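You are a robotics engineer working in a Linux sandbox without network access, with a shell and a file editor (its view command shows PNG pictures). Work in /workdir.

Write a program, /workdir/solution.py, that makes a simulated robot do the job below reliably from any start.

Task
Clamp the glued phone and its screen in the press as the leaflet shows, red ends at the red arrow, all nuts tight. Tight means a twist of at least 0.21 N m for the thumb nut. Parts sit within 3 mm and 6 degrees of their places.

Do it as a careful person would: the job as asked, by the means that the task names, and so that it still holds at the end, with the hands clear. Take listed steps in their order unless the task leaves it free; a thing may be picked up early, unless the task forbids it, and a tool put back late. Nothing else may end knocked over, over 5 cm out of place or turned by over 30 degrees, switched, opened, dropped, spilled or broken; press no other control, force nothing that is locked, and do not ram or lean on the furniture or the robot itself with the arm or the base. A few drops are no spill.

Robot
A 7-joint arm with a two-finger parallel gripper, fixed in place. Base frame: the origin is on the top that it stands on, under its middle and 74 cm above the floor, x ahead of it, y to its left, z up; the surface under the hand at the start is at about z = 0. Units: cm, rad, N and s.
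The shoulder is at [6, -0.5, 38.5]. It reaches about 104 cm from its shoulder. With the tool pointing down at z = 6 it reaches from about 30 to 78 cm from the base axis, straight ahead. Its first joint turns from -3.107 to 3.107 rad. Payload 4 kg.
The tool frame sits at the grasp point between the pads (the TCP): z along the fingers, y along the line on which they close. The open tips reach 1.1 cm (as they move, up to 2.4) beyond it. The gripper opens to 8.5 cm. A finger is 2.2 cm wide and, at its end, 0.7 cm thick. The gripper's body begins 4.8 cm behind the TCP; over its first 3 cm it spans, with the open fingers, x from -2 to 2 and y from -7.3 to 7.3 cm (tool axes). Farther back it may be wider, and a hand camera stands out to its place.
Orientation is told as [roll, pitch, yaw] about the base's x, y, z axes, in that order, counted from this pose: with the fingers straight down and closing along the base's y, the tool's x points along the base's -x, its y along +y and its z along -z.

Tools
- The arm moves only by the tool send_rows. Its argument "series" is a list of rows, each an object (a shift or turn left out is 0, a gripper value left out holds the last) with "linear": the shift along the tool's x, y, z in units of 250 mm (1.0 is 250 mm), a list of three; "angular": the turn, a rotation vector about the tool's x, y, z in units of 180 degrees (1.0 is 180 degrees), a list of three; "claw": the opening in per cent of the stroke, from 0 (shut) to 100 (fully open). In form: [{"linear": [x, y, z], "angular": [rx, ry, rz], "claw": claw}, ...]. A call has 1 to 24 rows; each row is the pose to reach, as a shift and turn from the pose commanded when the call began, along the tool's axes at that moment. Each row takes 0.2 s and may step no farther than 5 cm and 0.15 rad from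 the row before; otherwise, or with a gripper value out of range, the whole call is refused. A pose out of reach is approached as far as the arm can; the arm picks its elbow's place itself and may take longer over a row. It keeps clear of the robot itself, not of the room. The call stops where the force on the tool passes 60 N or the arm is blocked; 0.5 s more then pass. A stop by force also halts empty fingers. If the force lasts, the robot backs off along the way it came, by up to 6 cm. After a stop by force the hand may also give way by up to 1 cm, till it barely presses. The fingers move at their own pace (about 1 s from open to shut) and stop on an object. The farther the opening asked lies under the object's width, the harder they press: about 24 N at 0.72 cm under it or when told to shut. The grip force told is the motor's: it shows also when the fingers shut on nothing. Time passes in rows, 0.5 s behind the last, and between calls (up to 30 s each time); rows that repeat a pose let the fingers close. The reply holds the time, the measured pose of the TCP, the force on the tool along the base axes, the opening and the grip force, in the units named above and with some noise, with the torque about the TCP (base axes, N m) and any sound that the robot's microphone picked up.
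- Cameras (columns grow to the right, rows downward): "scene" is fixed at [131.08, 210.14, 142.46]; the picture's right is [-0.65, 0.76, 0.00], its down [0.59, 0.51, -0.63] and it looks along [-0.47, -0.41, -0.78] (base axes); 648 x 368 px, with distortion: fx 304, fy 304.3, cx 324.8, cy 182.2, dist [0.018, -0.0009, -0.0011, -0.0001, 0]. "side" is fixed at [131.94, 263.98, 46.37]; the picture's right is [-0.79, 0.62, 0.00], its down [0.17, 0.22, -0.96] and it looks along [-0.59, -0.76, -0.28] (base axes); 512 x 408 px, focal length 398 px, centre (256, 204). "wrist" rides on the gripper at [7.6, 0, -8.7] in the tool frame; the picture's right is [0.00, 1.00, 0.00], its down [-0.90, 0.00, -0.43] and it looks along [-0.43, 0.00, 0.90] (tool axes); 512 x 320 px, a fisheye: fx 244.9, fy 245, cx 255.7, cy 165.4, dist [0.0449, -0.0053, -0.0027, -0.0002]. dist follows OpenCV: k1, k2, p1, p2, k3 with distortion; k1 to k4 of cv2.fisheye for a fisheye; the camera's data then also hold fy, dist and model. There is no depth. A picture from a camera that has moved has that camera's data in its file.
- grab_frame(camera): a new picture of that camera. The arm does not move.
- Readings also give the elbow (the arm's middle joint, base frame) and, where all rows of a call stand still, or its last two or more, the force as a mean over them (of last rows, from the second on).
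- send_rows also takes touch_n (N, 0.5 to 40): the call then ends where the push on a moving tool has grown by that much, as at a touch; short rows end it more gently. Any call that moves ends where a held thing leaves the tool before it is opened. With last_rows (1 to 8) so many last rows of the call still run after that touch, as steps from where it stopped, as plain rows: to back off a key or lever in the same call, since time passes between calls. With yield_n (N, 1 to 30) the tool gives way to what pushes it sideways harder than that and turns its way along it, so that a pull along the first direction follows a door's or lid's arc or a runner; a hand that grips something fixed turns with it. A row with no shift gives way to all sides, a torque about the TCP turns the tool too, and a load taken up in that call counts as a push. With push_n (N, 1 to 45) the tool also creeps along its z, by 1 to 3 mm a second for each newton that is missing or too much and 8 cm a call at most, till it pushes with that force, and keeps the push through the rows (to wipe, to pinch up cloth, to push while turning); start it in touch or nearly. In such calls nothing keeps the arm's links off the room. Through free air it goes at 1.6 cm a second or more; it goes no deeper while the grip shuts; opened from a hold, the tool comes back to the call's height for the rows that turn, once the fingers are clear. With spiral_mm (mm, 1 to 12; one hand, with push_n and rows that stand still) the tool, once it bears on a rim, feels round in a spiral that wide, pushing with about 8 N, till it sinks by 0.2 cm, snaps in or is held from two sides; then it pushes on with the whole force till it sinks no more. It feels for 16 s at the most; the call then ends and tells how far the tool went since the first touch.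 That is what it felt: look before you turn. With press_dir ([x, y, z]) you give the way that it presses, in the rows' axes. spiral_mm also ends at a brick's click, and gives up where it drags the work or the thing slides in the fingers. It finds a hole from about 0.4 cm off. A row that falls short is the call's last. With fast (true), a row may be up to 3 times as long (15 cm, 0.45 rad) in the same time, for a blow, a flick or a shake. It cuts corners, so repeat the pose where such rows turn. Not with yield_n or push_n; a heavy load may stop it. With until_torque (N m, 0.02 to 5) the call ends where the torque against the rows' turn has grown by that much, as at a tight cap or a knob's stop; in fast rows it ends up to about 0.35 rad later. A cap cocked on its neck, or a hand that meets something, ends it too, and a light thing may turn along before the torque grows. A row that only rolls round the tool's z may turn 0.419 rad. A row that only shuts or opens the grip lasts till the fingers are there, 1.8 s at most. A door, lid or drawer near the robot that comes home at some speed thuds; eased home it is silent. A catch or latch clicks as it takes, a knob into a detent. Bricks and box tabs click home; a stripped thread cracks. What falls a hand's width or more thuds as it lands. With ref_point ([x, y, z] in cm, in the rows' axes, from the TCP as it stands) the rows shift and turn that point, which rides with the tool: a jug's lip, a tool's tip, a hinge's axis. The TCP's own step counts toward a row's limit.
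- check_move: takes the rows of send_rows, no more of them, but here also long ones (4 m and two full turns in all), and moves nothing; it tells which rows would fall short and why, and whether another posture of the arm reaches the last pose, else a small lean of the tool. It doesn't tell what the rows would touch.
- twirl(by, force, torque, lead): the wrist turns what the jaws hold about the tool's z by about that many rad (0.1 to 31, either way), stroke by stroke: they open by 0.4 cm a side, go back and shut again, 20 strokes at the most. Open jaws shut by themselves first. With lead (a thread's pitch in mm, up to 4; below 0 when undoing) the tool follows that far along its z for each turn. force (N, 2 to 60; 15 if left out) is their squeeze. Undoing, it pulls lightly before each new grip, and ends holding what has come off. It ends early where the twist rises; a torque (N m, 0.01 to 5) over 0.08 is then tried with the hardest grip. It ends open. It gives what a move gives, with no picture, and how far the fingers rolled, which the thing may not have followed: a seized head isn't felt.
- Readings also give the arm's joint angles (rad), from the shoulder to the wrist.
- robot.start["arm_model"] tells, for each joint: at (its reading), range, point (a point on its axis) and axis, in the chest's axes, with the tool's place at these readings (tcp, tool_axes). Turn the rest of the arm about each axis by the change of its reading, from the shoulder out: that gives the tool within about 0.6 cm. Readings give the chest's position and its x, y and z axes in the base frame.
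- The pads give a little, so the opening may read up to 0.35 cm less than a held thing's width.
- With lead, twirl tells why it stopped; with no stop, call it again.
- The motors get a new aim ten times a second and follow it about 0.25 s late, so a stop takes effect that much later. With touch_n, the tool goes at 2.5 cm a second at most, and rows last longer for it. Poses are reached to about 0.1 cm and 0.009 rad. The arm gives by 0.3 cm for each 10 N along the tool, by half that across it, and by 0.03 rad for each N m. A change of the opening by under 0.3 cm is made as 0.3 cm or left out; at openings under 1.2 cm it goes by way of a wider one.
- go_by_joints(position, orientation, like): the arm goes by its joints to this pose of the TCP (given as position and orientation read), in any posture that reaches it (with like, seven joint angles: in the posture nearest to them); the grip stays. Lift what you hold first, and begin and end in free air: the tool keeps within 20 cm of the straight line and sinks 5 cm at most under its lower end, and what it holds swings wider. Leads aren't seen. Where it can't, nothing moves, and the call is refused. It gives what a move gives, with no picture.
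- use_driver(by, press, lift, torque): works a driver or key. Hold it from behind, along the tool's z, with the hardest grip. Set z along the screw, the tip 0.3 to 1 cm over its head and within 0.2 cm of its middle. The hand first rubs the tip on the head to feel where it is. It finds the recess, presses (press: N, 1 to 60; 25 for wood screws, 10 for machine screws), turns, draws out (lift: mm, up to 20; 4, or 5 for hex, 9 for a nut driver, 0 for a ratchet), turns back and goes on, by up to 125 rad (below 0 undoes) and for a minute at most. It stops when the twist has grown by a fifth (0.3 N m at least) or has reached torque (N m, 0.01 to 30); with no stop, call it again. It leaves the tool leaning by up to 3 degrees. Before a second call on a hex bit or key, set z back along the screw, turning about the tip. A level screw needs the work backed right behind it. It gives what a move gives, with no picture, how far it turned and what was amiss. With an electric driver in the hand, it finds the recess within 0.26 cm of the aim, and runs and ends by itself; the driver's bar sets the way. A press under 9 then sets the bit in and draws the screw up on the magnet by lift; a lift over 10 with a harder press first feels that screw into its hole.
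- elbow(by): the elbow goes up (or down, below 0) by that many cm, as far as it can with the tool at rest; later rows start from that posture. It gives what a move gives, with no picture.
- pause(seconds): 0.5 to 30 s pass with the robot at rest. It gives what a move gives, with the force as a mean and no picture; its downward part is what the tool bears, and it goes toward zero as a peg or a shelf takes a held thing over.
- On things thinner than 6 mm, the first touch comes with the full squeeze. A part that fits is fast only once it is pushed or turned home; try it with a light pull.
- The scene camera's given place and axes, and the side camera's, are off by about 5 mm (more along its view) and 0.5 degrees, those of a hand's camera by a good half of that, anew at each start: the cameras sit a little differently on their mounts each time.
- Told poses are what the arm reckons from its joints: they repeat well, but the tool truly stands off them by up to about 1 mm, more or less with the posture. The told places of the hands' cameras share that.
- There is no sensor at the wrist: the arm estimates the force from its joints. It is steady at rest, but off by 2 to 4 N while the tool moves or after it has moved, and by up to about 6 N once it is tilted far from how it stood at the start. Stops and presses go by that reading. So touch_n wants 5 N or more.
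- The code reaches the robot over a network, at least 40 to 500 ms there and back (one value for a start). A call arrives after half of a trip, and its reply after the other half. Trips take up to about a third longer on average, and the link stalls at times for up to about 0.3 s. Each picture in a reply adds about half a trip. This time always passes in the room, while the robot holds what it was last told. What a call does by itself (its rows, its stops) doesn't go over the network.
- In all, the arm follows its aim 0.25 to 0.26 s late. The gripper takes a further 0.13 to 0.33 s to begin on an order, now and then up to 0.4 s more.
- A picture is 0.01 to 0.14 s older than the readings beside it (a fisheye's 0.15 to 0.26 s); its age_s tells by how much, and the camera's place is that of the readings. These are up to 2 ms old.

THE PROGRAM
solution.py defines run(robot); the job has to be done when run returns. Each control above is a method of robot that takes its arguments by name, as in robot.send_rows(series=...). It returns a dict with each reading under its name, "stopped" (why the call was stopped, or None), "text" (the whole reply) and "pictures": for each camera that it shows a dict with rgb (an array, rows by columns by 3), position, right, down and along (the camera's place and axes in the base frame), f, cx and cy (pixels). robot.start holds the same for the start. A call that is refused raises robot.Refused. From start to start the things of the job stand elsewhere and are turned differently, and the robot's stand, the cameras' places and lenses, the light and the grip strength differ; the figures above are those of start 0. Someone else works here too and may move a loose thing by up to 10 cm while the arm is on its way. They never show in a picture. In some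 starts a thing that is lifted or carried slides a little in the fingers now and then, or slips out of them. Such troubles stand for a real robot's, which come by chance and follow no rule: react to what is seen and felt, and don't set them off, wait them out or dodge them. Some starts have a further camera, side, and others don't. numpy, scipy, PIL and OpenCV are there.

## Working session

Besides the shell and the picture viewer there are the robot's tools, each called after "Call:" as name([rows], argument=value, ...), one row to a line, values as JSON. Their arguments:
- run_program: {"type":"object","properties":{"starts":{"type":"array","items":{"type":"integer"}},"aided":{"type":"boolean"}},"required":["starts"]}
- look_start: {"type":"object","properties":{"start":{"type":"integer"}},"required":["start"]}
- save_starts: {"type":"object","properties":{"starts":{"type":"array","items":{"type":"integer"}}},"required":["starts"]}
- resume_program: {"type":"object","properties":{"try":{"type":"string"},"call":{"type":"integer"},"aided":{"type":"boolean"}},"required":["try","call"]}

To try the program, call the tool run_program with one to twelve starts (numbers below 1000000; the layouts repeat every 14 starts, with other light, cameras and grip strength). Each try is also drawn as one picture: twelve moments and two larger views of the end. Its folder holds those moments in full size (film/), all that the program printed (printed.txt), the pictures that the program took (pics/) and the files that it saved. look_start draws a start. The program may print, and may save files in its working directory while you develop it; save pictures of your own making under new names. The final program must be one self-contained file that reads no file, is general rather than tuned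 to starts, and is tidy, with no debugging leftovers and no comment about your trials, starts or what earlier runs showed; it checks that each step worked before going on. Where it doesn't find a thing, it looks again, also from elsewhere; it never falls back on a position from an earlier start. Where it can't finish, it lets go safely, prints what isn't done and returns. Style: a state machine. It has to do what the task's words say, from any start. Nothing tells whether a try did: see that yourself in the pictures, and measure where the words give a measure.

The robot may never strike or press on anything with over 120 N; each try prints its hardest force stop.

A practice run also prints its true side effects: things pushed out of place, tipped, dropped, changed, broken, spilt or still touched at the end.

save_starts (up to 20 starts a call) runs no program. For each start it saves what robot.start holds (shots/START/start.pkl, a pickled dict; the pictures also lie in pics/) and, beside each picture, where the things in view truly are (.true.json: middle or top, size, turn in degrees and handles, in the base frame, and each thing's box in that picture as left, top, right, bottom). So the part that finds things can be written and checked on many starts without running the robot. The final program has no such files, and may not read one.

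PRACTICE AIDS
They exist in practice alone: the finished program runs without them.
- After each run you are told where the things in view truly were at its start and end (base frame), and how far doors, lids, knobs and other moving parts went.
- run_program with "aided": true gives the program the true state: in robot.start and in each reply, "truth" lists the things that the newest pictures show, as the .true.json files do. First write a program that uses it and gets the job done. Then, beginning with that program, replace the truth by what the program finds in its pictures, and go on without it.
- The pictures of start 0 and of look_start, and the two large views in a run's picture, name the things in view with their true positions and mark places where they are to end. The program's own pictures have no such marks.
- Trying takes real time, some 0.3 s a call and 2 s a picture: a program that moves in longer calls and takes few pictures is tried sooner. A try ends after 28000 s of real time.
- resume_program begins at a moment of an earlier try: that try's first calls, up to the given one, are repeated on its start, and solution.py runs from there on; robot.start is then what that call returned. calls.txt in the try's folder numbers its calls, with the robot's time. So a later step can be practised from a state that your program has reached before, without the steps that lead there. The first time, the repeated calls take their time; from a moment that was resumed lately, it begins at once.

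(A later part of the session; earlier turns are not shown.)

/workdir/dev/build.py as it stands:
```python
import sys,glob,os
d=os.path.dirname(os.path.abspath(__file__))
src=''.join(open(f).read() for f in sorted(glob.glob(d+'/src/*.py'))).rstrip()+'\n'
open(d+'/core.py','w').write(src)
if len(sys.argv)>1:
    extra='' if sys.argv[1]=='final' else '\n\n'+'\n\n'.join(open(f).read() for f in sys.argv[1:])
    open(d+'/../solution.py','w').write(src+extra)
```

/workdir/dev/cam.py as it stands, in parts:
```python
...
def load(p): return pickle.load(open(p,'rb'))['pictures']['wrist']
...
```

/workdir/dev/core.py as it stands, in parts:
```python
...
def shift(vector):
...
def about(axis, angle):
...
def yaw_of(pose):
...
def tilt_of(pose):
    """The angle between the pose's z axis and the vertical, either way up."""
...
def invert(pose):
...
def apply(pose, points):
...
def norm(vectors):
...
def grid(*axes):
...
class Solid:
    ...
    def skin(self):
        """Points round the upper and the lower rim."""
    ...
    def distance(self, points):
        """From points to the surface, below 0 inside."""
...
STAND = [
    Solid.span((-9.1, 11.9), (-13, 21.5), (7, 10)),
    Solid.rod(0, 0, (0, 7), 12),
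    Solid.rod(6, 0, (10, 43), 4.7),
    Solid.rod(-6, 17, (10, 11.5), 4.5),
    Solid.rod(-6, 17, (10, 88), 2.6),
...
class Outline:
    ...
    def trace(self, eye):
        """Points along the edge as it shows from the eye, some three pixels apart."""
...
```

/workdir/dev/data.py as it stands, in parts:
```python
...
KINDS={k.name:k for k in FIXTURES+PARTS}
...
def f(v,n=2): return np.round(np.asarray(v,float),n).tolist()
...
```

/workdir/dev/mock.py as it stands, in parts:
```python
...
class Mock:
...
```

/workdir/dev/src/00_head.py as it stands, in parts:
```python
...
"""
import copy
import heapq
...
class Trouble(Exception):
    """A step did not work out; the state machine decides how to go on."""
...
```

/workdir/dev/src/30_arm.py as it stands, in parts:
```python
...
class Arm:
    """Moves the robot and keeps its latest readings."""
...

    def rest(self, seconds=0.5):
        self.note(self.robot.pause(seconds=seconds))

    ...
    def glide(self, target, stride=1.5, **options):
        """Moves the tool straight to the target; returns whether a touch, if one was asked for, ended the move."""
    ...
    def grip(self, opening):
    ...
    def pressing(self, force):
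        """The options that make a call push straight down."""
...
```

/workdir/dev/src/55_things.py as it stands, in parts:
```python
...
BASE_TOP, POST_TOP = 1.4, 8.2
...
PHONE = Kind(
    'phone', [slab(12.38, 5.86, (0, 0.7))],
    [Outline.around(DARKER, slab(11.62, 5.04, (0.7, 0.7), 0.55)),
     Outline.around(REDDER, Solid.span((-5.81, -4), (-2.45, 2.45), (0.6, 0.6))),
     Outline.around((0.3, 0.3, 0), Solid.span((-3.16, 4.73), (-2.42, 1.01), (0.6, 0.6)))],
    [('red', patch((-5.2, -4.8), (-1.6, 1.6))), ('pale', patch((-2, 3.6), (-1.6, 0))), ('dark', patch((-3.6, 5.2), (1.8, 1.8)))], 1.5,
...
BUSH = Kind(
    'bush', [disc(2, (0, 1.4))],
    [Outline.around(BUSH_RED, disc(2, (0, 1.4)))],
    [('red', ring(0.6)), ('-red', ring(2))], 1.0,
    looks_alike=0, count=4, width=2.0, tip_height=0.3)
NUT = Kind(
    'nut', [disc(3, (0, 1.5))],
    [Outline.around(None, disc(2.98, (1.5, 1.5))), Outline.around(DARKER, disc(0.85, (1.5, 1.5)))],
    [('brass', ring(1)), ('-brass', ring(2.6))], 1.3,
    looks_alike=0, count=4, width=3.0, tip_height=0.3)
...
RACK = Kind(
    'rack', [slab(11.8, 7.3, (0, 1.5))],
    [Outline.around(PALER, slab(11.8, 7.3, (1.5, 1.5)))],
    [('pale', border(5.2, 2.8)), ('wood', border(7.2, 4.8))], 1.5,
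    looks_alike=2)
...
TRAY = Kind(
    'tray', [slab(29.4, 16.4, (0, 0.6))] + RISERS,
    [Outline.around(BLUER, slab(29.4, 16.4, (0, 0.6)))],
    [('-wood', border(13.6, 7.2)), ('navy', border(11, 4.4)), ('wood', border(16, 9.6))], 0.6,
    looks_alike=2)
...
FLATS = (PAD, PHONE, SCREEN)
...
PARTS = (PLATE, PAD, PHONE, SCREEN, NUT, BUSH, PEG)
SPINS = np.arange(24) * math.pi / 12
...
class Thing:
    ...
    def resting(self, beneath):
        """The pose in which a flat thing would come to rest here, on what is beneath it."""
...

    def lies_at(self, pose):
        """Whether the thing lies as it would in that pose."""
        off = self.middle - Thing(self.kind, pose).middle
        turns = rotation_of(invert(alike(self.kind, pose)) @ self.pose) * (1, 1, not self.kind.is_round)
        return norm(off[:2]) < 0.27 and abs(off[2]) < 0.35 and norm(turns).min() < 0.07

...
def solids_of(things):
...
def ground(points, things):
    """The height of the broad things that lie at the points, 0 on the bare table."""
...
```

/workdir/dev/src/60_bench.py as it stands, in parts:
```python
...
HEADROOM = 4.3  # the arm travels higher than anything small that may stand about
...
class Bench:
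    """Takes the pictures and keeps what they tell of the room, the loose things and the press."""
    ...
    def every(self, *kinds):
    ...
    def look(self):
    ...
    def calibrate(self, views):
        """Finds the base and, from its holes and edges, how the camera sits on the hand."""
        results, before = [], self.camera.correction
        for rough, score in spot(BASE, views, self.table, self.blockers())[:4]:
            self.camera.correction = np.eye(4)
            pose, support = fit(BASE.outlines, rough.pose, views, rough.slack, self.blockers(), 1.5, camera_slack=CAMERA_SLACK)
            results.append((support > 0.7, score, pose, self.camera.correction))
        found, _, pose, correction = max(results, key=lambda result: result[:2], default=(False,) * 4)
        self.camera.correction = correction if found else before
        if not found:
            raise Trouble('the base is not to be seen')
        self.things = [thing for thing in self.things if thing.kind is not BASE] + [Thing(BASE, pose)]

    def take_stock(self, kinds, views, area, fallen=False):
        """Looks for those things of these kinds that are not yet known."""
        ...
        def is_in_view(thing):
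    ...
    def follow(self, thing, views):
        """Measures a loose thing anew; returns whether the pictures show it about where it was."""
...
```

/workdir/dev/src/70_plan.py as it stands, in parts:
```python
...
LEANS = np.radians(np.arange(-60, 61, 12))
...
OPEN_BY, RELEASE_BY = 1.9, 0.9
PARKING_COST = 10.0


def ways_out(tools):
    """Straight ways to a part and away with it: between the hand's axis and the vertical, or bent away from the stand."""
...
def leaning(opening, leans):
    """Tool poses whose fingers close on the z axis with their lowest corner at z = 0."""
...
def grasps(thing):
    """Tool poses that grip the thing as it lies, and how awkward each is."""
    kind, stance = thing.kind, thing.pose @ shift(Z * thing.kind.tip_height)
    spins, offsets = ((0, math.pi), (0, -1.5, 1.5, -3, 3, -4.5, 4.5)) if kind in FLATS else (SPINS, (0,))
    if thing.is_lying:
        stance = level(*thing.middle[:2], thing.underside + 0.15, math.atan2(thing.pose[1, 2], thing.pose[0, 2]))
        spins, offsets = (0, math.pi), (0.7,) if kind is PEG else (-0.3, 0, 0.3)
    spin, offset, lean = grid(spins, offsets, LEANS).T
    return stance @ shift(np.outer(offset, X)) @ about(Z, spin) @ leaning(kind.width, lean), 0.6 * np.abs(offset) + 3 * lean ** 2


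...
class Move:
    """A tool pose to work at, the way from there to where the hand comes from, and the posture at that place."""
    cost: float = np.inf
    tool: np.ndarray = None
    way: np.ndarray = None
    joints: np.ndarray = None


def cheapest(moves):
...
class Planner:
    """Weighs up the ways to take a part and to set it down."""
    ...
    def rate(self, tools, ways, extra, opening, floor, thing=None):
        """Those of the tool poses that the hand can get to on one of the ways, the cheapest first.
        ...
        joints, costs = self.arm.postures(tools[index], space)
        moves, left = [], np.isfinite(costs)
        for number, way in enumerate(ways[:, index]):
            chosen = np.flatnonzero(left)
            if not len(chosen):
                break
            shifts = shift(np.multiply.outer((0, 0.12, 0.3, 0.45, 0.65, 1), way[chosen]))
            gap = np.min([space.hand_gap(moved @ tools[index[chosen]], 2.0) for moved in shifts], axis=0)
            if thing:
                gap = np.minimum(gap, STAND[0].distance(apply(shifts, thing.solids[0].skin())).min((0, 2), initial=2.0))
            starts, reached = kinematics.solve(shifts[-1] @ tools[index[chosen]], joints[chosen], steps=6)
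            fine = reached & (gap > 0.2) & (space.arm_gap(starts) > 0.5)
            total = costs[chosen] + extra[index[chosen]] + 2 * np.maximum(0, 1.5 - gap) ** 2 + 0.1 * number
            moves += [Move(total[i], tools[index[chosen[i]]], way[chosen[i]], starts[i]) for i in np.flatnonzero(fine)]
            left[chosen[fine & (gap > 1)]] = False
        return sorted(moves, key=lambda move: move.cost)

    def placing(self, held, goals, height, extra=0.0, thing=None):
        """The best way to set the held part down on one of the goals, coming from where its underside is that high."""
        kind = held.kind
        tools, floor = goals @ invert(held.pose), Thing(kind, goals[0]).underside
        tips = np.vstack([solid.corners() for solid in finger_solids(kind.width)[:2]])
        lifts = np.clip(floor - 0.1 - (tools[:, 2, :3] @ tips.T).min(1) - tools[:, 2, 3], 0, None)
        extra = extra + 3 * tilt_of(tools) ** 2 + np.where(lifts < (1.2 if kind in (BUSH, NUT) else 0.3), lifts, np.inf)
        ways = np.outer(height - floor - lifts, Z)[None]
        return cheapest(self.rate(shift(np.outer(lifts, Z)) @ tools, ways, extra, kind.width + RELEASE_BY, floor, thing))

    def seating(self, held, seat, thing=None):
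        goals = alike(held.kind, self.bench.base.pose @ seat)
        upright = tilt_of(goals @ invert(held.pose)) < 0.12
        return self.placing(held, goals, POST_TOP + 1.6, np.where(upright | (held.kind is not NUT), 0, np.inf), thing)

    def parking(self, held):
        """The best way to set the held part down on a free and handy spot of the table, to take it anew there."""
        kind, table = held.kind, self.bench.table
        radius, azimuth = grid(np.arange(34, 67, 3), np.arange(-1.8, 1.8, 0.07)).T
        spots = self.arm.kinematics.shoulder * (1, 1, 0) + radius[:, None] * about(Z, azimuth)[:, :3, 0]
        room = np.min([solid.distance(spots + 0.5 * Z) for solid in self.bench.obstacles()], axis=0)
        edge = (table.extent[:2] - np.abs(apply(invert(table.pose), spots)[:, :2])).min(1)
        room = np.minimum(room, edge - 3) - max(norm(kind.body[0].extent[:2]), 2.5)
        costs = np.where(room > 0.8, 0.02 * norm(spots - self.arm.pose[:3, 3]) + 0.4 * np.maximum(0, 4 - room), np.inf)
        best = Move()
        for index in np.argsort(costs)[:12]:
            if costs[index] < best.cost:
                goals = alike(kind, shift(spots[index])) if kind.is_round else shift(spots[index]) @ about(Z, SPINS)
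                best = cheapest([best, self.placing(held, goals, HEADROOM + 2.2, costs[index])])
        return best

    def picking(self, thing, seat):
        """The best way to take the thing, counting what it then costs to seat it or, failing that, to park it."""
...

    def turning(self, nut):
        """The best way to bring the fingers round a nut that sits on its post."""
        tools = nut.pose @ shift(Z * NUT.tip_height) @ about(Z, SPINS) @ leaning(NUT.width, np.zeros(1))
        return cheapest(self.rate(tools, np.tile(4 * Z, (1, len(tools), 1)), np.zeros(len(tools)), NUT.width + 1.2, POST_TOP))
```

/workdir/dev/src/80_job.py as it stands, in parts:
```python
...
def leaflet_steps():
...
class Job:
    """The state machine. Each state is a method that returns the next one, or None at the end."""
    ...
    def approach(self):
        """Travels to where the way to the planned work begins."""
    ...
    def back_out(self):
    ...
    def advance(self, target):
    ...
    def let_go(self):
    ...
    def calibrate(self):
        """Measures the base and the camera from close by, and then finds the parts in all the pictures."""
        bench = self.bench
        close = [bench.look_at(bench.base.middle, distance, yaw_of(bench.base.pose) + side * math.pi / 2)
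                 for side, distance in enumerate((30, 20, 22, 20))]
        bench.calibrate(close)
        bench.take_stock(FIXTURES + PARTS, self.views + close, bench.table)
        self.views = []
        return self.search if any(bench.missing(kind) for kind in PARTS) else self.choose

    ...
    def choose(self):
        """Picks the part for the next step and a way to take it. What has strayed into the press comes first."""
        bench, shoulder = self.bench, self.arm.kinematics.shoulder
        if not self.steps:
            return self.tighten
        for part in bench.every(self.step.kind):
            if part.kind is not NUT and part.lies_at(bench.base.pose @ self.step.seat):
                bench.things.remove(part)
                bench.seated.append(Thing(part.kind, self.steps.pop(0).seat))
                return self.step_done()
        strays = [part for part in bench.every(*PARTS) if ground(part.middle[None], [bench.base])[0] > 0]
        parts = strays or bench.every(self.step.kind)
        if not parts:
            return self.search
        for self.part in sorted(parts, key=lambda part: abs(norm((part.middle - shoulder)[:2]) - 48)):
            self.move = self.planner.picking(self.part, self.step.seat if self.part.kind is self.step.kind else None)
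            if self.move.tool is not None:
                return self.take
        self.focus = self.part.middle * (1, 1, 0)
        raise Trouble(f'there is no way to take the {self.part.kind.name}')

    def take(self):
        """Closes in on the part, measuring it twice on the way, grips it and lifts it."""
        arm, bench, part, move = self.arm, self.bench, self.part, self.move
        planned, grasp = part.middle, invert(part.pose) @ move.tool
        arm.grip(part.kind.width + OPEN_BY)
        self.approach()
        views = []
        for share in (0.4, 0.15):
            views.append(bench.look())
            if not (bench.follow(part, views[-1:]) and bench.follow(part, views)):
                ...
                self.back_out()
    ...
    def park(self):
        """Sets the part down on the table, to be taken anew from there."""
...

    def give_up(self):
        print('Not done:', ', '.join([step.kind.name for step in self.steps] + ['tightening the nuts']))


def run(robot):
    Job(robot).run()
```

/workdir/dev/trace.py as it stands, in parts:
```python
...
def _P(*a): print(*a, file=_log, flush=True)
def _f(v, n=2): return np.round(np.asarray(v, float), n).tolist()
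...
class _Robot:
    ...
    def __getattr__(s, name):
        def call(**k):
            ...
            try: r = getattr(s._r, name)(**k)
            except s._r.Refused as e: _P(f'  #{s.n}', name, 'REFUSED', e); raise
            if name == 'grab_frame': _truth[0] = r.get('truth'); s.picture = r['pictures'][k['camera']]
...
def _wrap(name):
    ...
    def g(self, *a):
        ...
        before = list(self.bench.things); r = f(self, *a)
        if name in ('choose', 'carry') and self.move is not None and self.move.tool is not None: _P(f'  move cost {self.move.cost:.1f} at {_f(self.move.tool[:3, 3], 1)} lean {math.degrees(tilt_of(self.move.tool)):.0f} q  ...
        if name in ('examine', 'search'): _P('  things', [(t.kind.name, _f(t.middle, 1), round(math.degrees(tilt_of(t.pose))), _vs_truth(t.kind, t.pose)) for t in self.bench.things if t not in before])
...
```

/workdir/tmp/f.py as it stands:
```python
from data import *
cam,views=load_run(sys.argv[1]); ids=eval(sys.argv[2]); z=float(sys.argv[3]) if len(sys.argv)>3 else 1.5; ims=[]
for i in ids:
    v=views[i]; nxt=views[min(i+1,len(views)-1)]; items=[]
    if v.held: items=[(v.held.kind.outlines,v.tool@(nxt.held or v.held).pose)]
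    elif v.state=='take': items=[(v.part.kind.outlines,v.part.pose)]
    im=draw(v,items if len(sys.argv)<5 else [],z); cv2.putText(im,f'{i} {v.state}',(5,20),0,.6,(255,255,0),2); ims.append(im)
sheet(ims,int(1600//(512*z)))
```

```bash
cd /workdir && ./lg 015 | head -70; ./py tmp/f.py 015 "[3,4,5,6,7,8]" 1.5
```

```text
CHOOSE #305 screen left 11 (219s)
  move cost 1.7 at [76.2,49.0,3.2] lean 24 q [0.8,1.4,1.2,0.6,-1.3,1.1,0.3]
TAKE #305 screen left 11 (219s)
  #306  {'claw': 91} t 552 [42.15,27.03,12.86] F [-1.0,-2.0,0.0] op 7.84 
  fit screen v0x1 s=0.75 d=[-0.04,0.02,0.18] r=[-1.7,-1.7,-0.1] z=1.25 err [-0.11,0.11,0.1] yaw -0.1 tilt 1.1/0
  fit screen v0x1 s=0.76 d=[0.01,0.0,0.0] r=[-0.0,-0.0,0.0] z=1.22 err [-0.1,0.11,0.07] yaw -0.1 tilt 0.0/0
  fit screen v0x1 s=0.76 d=[-0.02,-0.0,0.04] r=[-1.1,-1.3,-0.1] z=1.26 err [-0.12,0.11,0.11] yaw -0.2 tilt 1.7/0
  fit screen v0x1 s=0.76 d=[0.02,0.0,0.0] r=[-0.0,-0.0,0.1] z=1.22 err [-0.1,0.11,0.07] yaw -0.1 tilt 0.0/0
  #311  {t10} t 563 [75.34,48.48,7.61] F [-1.0,-2.0,-1.0] op 7.84 
  fit screen v1x1 s=0.89 d=[0.02,-0.01,-0.0] r=[-1.3,-0.2,-0.0] z=1.21 err [-0.09,0.1,0.06] yaw -0.1 tilt 1.3/0
  fit screen v1x1 s=0.89 d=[-0.01,-0.01,0.0] r=[-0.0,0.0,-0.0] z=1.22 err [-0.1,0.09,0.07] yaw -0.1 tilt 0.0/0
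  fit screen v1x2 s=0.83 d=[0.0,0.01,0.0] r=[-1.6,-0.7,0.0] z=1.22 err [-0.1,0.1,0.07] yaw -0.1 tilt 1.7/0
  fit screen v1x2 s=0.83 d=[-0.0,-0.01,0.0] r=[-0.0,0.0,-0.0] z=1.22 err [-0.1,0.09,0.07] yaw -0.1 tilt 0.0/0
  #314  {t10} t 566 [75.82,48.8,4.95] F [-0.0,-1.0,-1.0] op 7.84 
  #315  {t8} t 568 [76.09,49.08,3.28] F [-1.0,-4.0,-0.0] op 7.84 
  #316  {'claw': 57} t 569 [76.09,49.11,3.33] F [-1.0,-4.0,0.0] op 5.89 
  #317   t 572 [74.52,47.61,13.94] F [-2.0,-2.0,-1.0] op 5.89 
CARRY #317 screen left 11 (232s)
  fit screen v2x1 s=0.98 d=[0.01,0.02,0.21] r=[-1.2,2.0,0.2] z=12.04 err [-0.06,0.06,0.19] yaw -0.1 tilt 2.7/0
  #321 go_by_joints REFUSED it found no way there; nothing moved
  #322 go_by_joints REFUSED it found no way there; nothing moved
  #323 go_by_joints REFUSED it found no way there; nothing moved
  #325 go_by_joints REFUSED it found no way there; nothing moved
  #326 go_by_joints REFUSED it found no way there; nothing moved
  #327 go_by_joints REFUSED it found no way there; nothing moved
AFTER_SETBACK #327 screen left 11 (240s) there is no free way for the arm
RECOVER #327 screen left 11 (240s)
EXAMINE #327 screen left 11 (240s)
  things []
  missing {} walls 2
CARRY #337 screen left 11 (264s)
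  fit screen v6x1 s=0.83 d=[-0.02,0.08,0.03] r=[-0.7,-0.3,-0.3] z=13.69 err [-0.0,0.11,0.24] yaw -0.1 tilt 10.0/7
  move cost 4.9 at [41.7,27.3,5.1] lean 27 q [0.9,0.8,-0.1,2.0,-2.0,-0.6,0.7]
SEAT #342 screen left 11 (273s)
  fit screen v7x1 s=0.58 d=[-0.1,0.05,-0.02] r=[-0.3,-1.0,0.2] z=9.79 err [-0.06,0.02,0.24] yaw 0.7 tilt 1.2/3
  fit base v7x1 s=0.97 d=[0.02,0.04,-0.01] r=[0.0,0.0,-0.0] z=-0.04 err [-0.06,0.11,-0.04] yaw 0.5 tilt 0.0/0
  #345  {t10} t 611 [41.86,27.23,7.25] F [-1.0,-2.0,-1.0] op 5.89 
  fit screen v8x1 s=0.65 d=[0.04,-0.01,-0.17] r=[-0.5,-1.5,-0.2] z=5.20 err [-0.05,0.09,0.05] yaw 0.4 tilt 1.6/2
  fit base v8x1 s=0.67 d=[-0.0,-0.03,-0.01] r=[0.0,0.0,-0.0] z=-0.05 err [-0.06,0.08,-0.05] yaw 0.4 tilt 0.0/0
  #348  {t10} t 613 [41.9,27.21,7.0] F [-2.0,-2.0,1.0] op 5.89 
  #349  {t10} t 616 [41.91,27.27,6.28] F [-1.0,-2.0,1.0] op 5.89 stopped in row 10: TOUCH
  fit screen v9x1 s=0.93 d=[0.02,0.0,0.0] r=[-4.2,-9.4,0.3] z=4.23 err [-0.05,0.05,-0.02] yaw -0.2 tilt 10.1/10
AFTER_SETBACK #351 screen left 11 (288s) the screen does not go down to its seat
RECOVER #351 screen left 11 (288s)
  #352   t 619 [41.71,27.18,11.7] F [-1.0,-3.0,0.0] op 5.89 
EXAMINE #352 screen left 11 (290s)
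  #353 go_by_joints REFUSED it found no way there; nothing moved
  things []
  missing {} walls 2
CARRY #366 screen left 11 (317s)
  fit screen v13x1 s=0.85 d=[0.0,0.03,-0.01] r=[-0.1,-0.2,-0.1] z=13.55 err [-0.02,0.07,-0.0] yaw -0.0 tilt 2.6/3
  move cost 8.2 at [42.2,27.1,5.1] lean 14 q [0.7,0.7,-0.1,1.9,0.7,0.5,-1.9]
SEAT #370 screen left 11 (331s)
  fit screen v14x1 s=0.85 d=[-0.05,0.0,0.01] r=[-0.3,0.0,-0.0] z=9.81 err [-0.04,0.1,-0.04] yaw 0.4 tilt 0.4/1
  fit base v14x1 s=0.88 d=[-0.0,-0.01,-0.0] r=[0.0,0.0,-0.0] z=-0.06 err [-0.06,0.07,-0.06] yaw 0.4 tilt 0.0/0
  #373  {t10} t 662 [42.27,27.02,7.19] F [-1.0,-1.0,-0.0] op 5.89 
  fit screen v15x1 s=0.70 d=[0.0,0.01,-0.02] r=[-0.0,-0.2,0.1] z=5.15 err [-0.03,0.06,-0.0] yaw 0.6 tilt 0.1/1
  fit base v15x1 s=0.64 d=[0.0,0.01,-0.01] r=[0.0,0.0,-0.0] z=-0.06 err [-0.06,0.09,-0.06] yaw 0.4 tilt 0.0/0
  #376  {t10} t 664 [42.21,27.06,6.76] F [0.0,-2.0,2.0] op 5.89 
  #377  {t10} t 666 [42.23,27.02,6.09] F [-1.0,-1.0,1.0] op 5.92 stopped in row 9: TOUCH
  fit screen v16x1 s=0.89 d=[-0.0,0.0,0.27] r=[-3.9,-8.3,0.4] z=4.29 err [0.01,0.08,0.04] yaw -0.5 tilt 9.2/10
AFTER_SETBACK #379 screen left 11 (346s) the screen does not go down to its seat
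RECOVER #379 screen left 11 (346s)
  #380   t 670 [42.13,27.04,11.88] F [-2.0,-2.0,0.0] op 5.92 
EXAMINE #380 screen left 11 (348s)
  things []
  missing {} walls 2
CARRY #389 screen left 11 (369s)
  fit screen v20x1 s=0.91 d=[-0.0,0.06,-0.03] r=[0.2,-0.3,0.0] z=13.76 err [-0.03,0.08,0.01] yaw -0.2 tilt 12.1/13
  move cost 4.1 at [42.4,26.9,4.9] lean 5 q [0.7,0.7,-0.0,1.9,0.2,0.5,-1.3]
```

View /workdir/tmp/a.png

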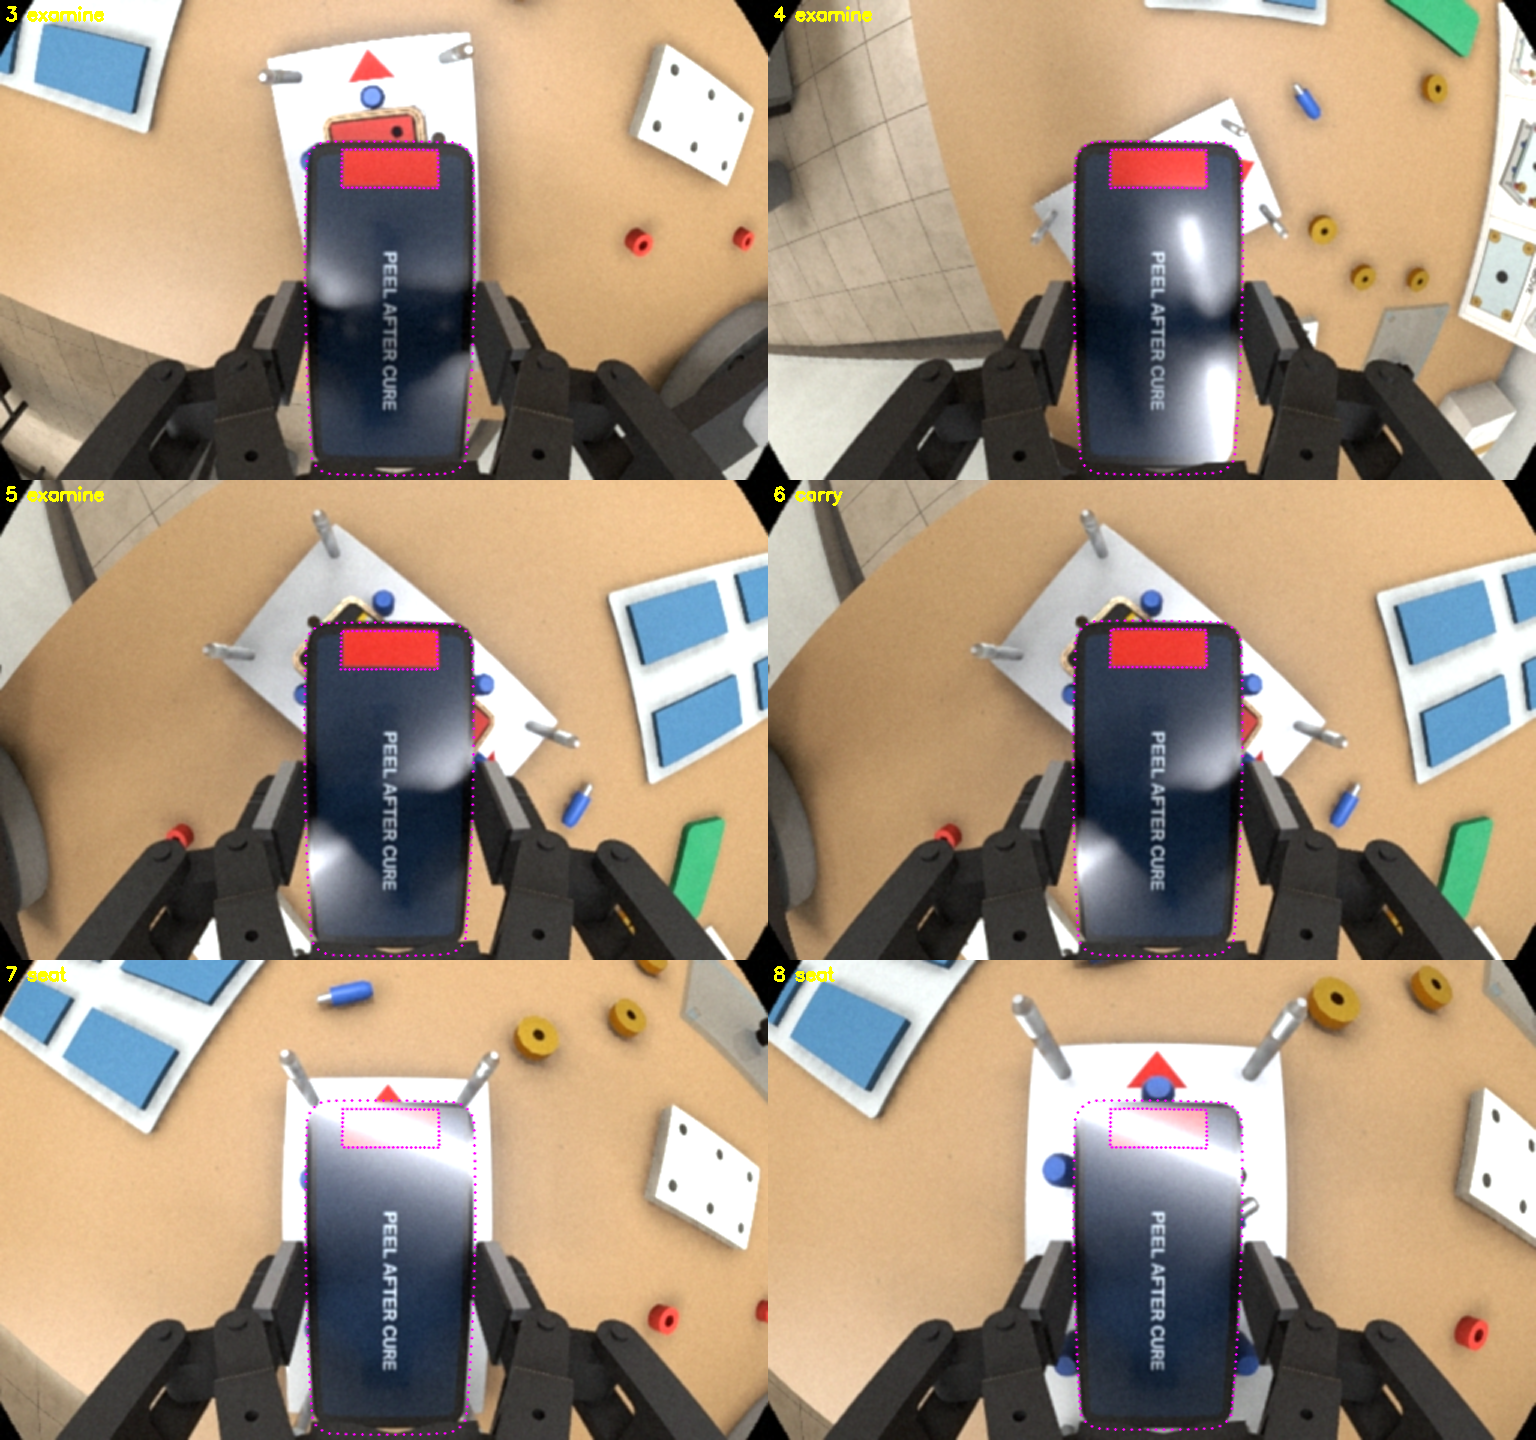

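```bash
cd /workdir
python3 - <<'EOF'
p='dev/src/55_things.py'; s=open(p).read()
s=s.replace('''    def lies_at(self, pose):''','''    def towed(self, spot, pull):
        """The poses that a flat thing passes through when that spot on it is drawn along; the rest trails behind."""
        poses, step, spread = [self.pose], pull / 8, norm(self.kind.body[0].extent) ** 2 / 3
        for _ in range(8):
            point = apply(poses[-1], [spot])[0]
            lever = (point - poses[-1][:3, 3]) * (1, 1, 0)
            swing = about(Z, np.cross(lever, step)[2] / (lever @ lever + spread))
            poses.append(shift(point + step) @ swing @ shift(-point) @ poses[-1])
        return np.array(poses)

    def lies_at(self, pose):''')
open(p,'w').write(s)

p='dev/src/70_plan.py'; s=open(p).read()
s=s.replace('''    joints: np.ndarray = None
''','''    joints: np.ndarray = None
    pull: np.ndarray = None  # for towing
''')
s=s.replace('''    def placing(self, held, goals, height, extra=0.0, thing=None):
        """The best way to set the held part down on one of the goals, coming from where its underside is that high."""''','''    def placing(self, held, goals, height, drop, extra=0.0, thing=None):
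        """The best way to set the held part down on one of the goals, coming from where its underside is that high.

        Where the finger tips stand out below the part, it may be let go above the goal by up to the drop.
        """''')
s=s.replace("np.where(lifts < (1.2 if kind in (BUSH, NUT) else 0.3), lifts, np.inf)","np.where(lifts < drop, 2 * lifts, np.inf)")
s=s.replace("""        return self.placing(held, goals, POST_TOP + 1.6, np.where(upright | (held.kind is not NUT), 0, np.inf), thing)""","""        drop = 1.2 if held.kind is BUSH else 0.3
        return self.placing(held, goals, POST_TOP + 1.6, drop, np.where(upright | (held.kind is not NUT), 0, np.inf), thing)""")
s=s.replace("self.placing(held, goals, HEADROOM + 2.2, costs[index])","self.placing(held, goals, HEADROOM + 2.2, 2.0, costs[index])")
s=s.replace('''    def turning(self, nut):''','''    def tows(self, thing):
        """Spots on a flat thing and pulls to draw them along by, the most promising first."""
        others = [other for other in self.bench.things + self.bench.stack if other is not thing]
        trays = self.bench.every(TRAY)
        solids = [STAND[1]] + solids_of([other for other in others if other not in trays])
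        body, options = thing.kind.body[0], []
        for along, heading, length in grid((-2.4, 0, 4) if thing.kind is PHONE else (-4.6, 0, 4.6), SPINS[::2], (4.5, 8)):
            spot = np.array([along, -0.7 * (thing.kind is PHONE), body.top])  # on the phone's battery, clear of the glue
            pull = length * about(Z, heading)[:3, 0]
            poses = thing.towed(spot, pull)
            rims = apply(poses[1:], body.skin()[:64]).reshape(-1, 3)
            room = min(min(solid.distance(rims * (1, 1, 0) + Z).min() for solid in solids), 2)
            if room < 0.3 or self.bench.table.distance(rims * (1, 1, 0)).max() > 0.1:
                continue
            climb = (ground(rims, trays) - rims[:, 2]).max()
            on_tray = (ground(apply(poses, [spot])[:, 0], trays) > 0).mean()
            end = Thing(thing.kind, Thing(thing.kind, poses[-1]).resting(trays))
            tools, awkward = grasps(end)
            picks = self.rate(tools, ways_out(tools), awkward, thing.kind.width + OPEN_BY, end.underside, thing)
            cost = min(cheapest(picks).cost, 15) + 0.2 * abs(self.arm.radius(end.middle) - HANDY) + 0.2 * length
            options.append((cost + 3 * max(climb, 0) + 2 * on_tray - room, spot, pull))
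        return [option[1:] for option in sorted(options, key=lambda option: option[0])]

    def towing(self, thing):
        """The best way to draw a flat thing, with the shut finger tips on top of it, to where it can be taken."""
        spin, lean = grid(SPINS, LEANS).T
        for spot, pull in self.tows(thing):
            tools = shift(apply(thing.pose, [spot])[0]) @ about(Z, spin) @ leaning(0, lean)
            floor = thing.underside
            for move in self.rate(tools, ways_out(tools), 3 * lean ** 2, 0, floor, thing)[:6]:
                along = shift(np.outer((0.33, 0.67, 1), pull)) @ move.tool
                if len(self.rate(along, np.tile(move.way, (1, 3, 1)), np.zeros(3), 0, floor, thing)) == 3:
                    move.pull = pull
                    return move
        return Move()

    def turning(self, nut):''')
s=s.replace("PARKING_COST = 10.0\n","PARKING_COST = 10.0\nHANDY = 48  # the arm works best this far from its shoulder\n")
s=s.replace("""            if thing:
                gap = np.minimum(gap, STAND[0]""","""            if thing and opening:
                gap = np.minimum(gap, STAND[0]""")
open(p,'w').write(s)

p='dev/src/30_arm.py'; s=open(p).read()
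s=s.replace('''    def rest(self''','''    def radius(self, point):
        """The level distance from the shoulder."""
        return norm((point - self.kinematics.shoulder)[:2])

    def rest(self''')
open(p,'w').write(s)

p='dev/src/60_bench.py'; s=open(p).read()
s=s.replace("""        self.things = [thing for thing in self.things
                       if thing.kind not in PARTS or not is_in_view(thing) or self.follow(thing, views)]
""","""        for thing in filter(is_in_view, self.every(TRAY, RACK) + self.every(*PARTS)):
            if not self.follow(thing, views) and thing.kind in PARTS:
                self.things.remove(thing)
""")
open(p,'w').write(s)

p='dev/src/80_job.py'; s=open(p).read()
s=s.replace("bench, shoulder = self.bench, self.arm.kinematics.shoulder\n","bench = self.bench\n").replace("abs(norm((part.middle - shoulder)[:2]) - 48)","abs(self.arm.radius(part.middle) - HANDY)")
s=s.replace('''        self.focus = self.part.middle * (1, 1, 0)
        raise Trouble(f'there is no way''','''        if self.part.kind in FLATS:
            self.move = self.planner.towing(self.part)
            if self.move.tool is not None:
                return self.drag
        self.focus = self.part.middle * (1, 1, 0)
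        raise Trouble(f'there is no way''')
s=s.replace('''    def take(self):''','''    def drag(self):
        """Draws a flat part that cannot be taken where it lies to a better place."""
        arm, bench, part, move = self.arm, self.bench, self.part, self.move
        planned, touch = part.middle, invert(part.pose) @ move.tool
        arm.grip(0)
        self.approach()
        if not bench.follow(part, [bench.look()]) or norm(part.middle - planned) > 1.5:
            self.move = None
            raise Trouble(f'the {part.kind.name} is not where it was')
        self.advance(shift(0.1 * move.way) @ part.pose @ touch)
        if not arm.glide(shift(-0.6 * Z) @ part.pose @ touch, 0.15, touch_n=5):
            raise Trouble(f'the finger tips do not feel the {part.kind.name}')
        arm.glide(shift(move.pull) @ arm.pose, 0.4, **arm.pressing(7))
        arm.glide(shift(Z) @ arm.pose)
        self.exit, self.focus = self.exit + move.pull, (part.middle + move.pull) * (1, 1, 0)
        self.back_out()
        return self.examine

    def take(self):''')
a=s.index('    def give_up(')
s=s[:a]+'''    def give_up(self):
        """Sets down what the hand holds, draws the hand back and says what is left to do."""
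        arm, bench = self.arm, self.bench
        with contextlib.suppress(Trouble, arm.robot.Refused):
            self.back_out()
            self.move = self.planner.parking(bench.held) if bench.held else Move()
            if self.move.tool is not None:
                self.approach()
                self.park()
        with contextlib.suppress(Trouble, arm.robot.Refused):
            if bench.held:
                self.exit = arm.pose[:3, 3]
                arm.glide(shift(-arm.pose[2, 3] * Z) @ arm.pose, 0.3, touch_n=6)
                self.let_go()
        print('Not done:', ', '.join([step.kind.name for step in self.steps] + ['tightening the nuts']))


def run(robot):
    Job(robot).run()
'''
open(p,'w').write(s)
p='dev/src/00_head.py'; s=open(p).read(); s=s.replace("import copy","import contextlib\nimport copy"); open(p,'w').write(s)
p='dev/trace.py'; s=open(p).read()
s=s.replace("_P(f'  #{s.n}', name, 'REFUSED', e); raise","_P(f'  #{s.n}', name, 'REFUSED', e, _f(_job[0].arm.joints), '->', _f(k.get('like', [])), _f(k.get('position', []), 1)); raise")
s=s.replace("lean {math.degrees(tilt_of(self.move.tool)):.0f} q {_f(self.move.joints, 1)}')","lean {math.degrees(tilt_of(self.move.tool)):.0f} q {_f(self.move.joints, 1)}', '' if self.move.pull is None else f'pull {_f(self.move.pull, 1)}')")
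open(p,'w').write(s)
EOF
python3 dev/build.py; cat > tmp/t14.py <<'EOF'
from data import *
from mock import Mock
import time,sys
K=KINDS
for n in eval(sys.argv[1]):
    arm=Arm(Mock(n)); b=Bench(arm); b.table,b.walls,th=pickle.load(open(f'/workdir/tmp/bench{n}.pkl','rb')); b.things=[Thing(K[k],p) for k,p in th]; pl=Planner(arm,b); t0=time.time(); out=[]
    for t in b.things:
        if t.kind in FLATS: t.pose=t.resting(b.every(TRAY))
    for st in leaflet_steps():
        kind,seat=st.kind,st.seat
        if not b.every(kind): continue
        t=min(b.every(kind),key=lambda t:abs(np.hypot(t.pose[0,3]-6,t.pose[1,3])-48))
        if len(sys.argv)<3 or kind in FLATS:
          for rep in range(3):
            m=pl.picking(t,seat); r=np.hypot(t.pose[0,3]-6,t.pose[1,3])
            if m.tool is None:
                t1=time.time(); m=pl.towing(t) if kind in FLATS else m
                if m.tool is None: out.append(f'{kind.name} r{r:.0f} NOPICK'); break
                spot_=apply(invert(t.pose),[m.tool[:3,3]+2.39*m.tool[:3,2]])[0]
                out.append(f'{kind.name} at {f(t.middle,1)} yaw {np.degrees(yaw_of(t.pose)):.0f} tilt {np.degrees(tilt_of(t.pose)):.0f} tow {f(spot_,1)} by {f(m.pull,1)} l{np.degrees(tilt_of(m.tool)):.0f} ({time.time()-t1:.0f}s)')
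                t.pose=t.towed(spot_,m.pull)[-1]; t.pose=t.resting(b.every(TRAY))
            else:
                held=Thing(kind,invert(m.tool)@t.pose); s=pl.seating(held,seat,t); o=''
                if s.cost>10: o=' park' if np.isfinite(pl.parking(held).cost) else ' NOPARK'
                if o or m.cost>3 or rep: out.append(f'{kind.name} r{r:.0f} l{np.degrees(tilt_of(m.tool)):.0f} c{m.cost:.0f}{o}')
                break
        b.things.remove(t); b.seated.append(Thing(kind,seat@shift(Z*(-1.1 if kind is NUT else 0))))
    print('L',n,'; '.join(out),f'{time.time()-t0:.0f}s',flush=True)
EOF
export OMP_NUM_THREADS=1; ./py tmp/t14.py "[1,2,8]" f & ./py tmp/t14.py "[9,11,4]" f; wait
```

```text
L 1 pad at [77.2, 49.1, 1.4] yaw 144 tilt 8 tow [4.3, -0.4, 1.5] by [-4.0, -6.9, 0.0] l24 (11s); pad r82 l27 c2 13s
L 9 pad at [81.8, 40.1, 1.4] yaw 102 tilt 8 tow [-4.7, -0.5, 1.5] by [-6.9, -4.0, 0.0] l24 (11s); pad r81 l28 c1 14s
L 2 screen r95 l54 c18 NOPARK 2s
L 11 pad at [95.5, 27.6, 1.2] yaw 143 tilt 6 tow [4.2, -0.6, 1.7] by [-2.3, -3.9, 0.0] l36 (11s); pad r92 l44 c4 13s
L 4 phone r24 l24 c13 park; screen r26 l36 c16 park 5s
L 8 phone at [5.9, 24.9, 1.6] yaw -7 tilt 0 tow [0.0, -1.0, 0.9] by [4.0, 6.9, 0.0] l12 (39s); phone r32 l12 c0 42s
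```

```bash
cd /workdir && python3 - <<'EOF'
p='dev/src/70_plan.py'; s=open(p).read()
s=s.replace("spin, offset, lean = grid(spins, offsets, LEANS).T","spin, offset, lean = grid(spins, offsets, LEANS[1:-1] if kind in FLATS else LEANS).T")
open(p,'w').write(s)
EOF
python3 dev/build.py dev/trace.py; export OMP_NUM_THREADS=1; ./py tmp/t14.py "[2,0,3,5,6,7]" f & ./py tmp/t14.py "[10,11,4,12,13]" f; wait
```

```text
L 10 phone r16 l24 c11 park 4s
L 2 screen at [90.8, 41.8, 0.9] yaw 53 tilt 7 tow [-4.0, -0.2, 1.0] by [-4.5, 0.0, 0.0] l36 (11s); screen r91 l36 c3 13s
L 0  1s
L 3  1s
L 5  2s
L 11 pad at [95.5, 27.6, 1.2] yaw 143 tilt 6 tow [4.2, -0.6, 1.7] by [-2.3, -3.9, 0.0] l36 (11s); pad r92 l44 c4 13s
L 6 phone r20 l36 c7; screen r24 l36 c15 park 4s
L 4 phone r24 l24 c13 park; screen r26 l36 c16 park 5s
L 7  2s
L 12  2s
L 13 screen r32 l0 c4 2s
```

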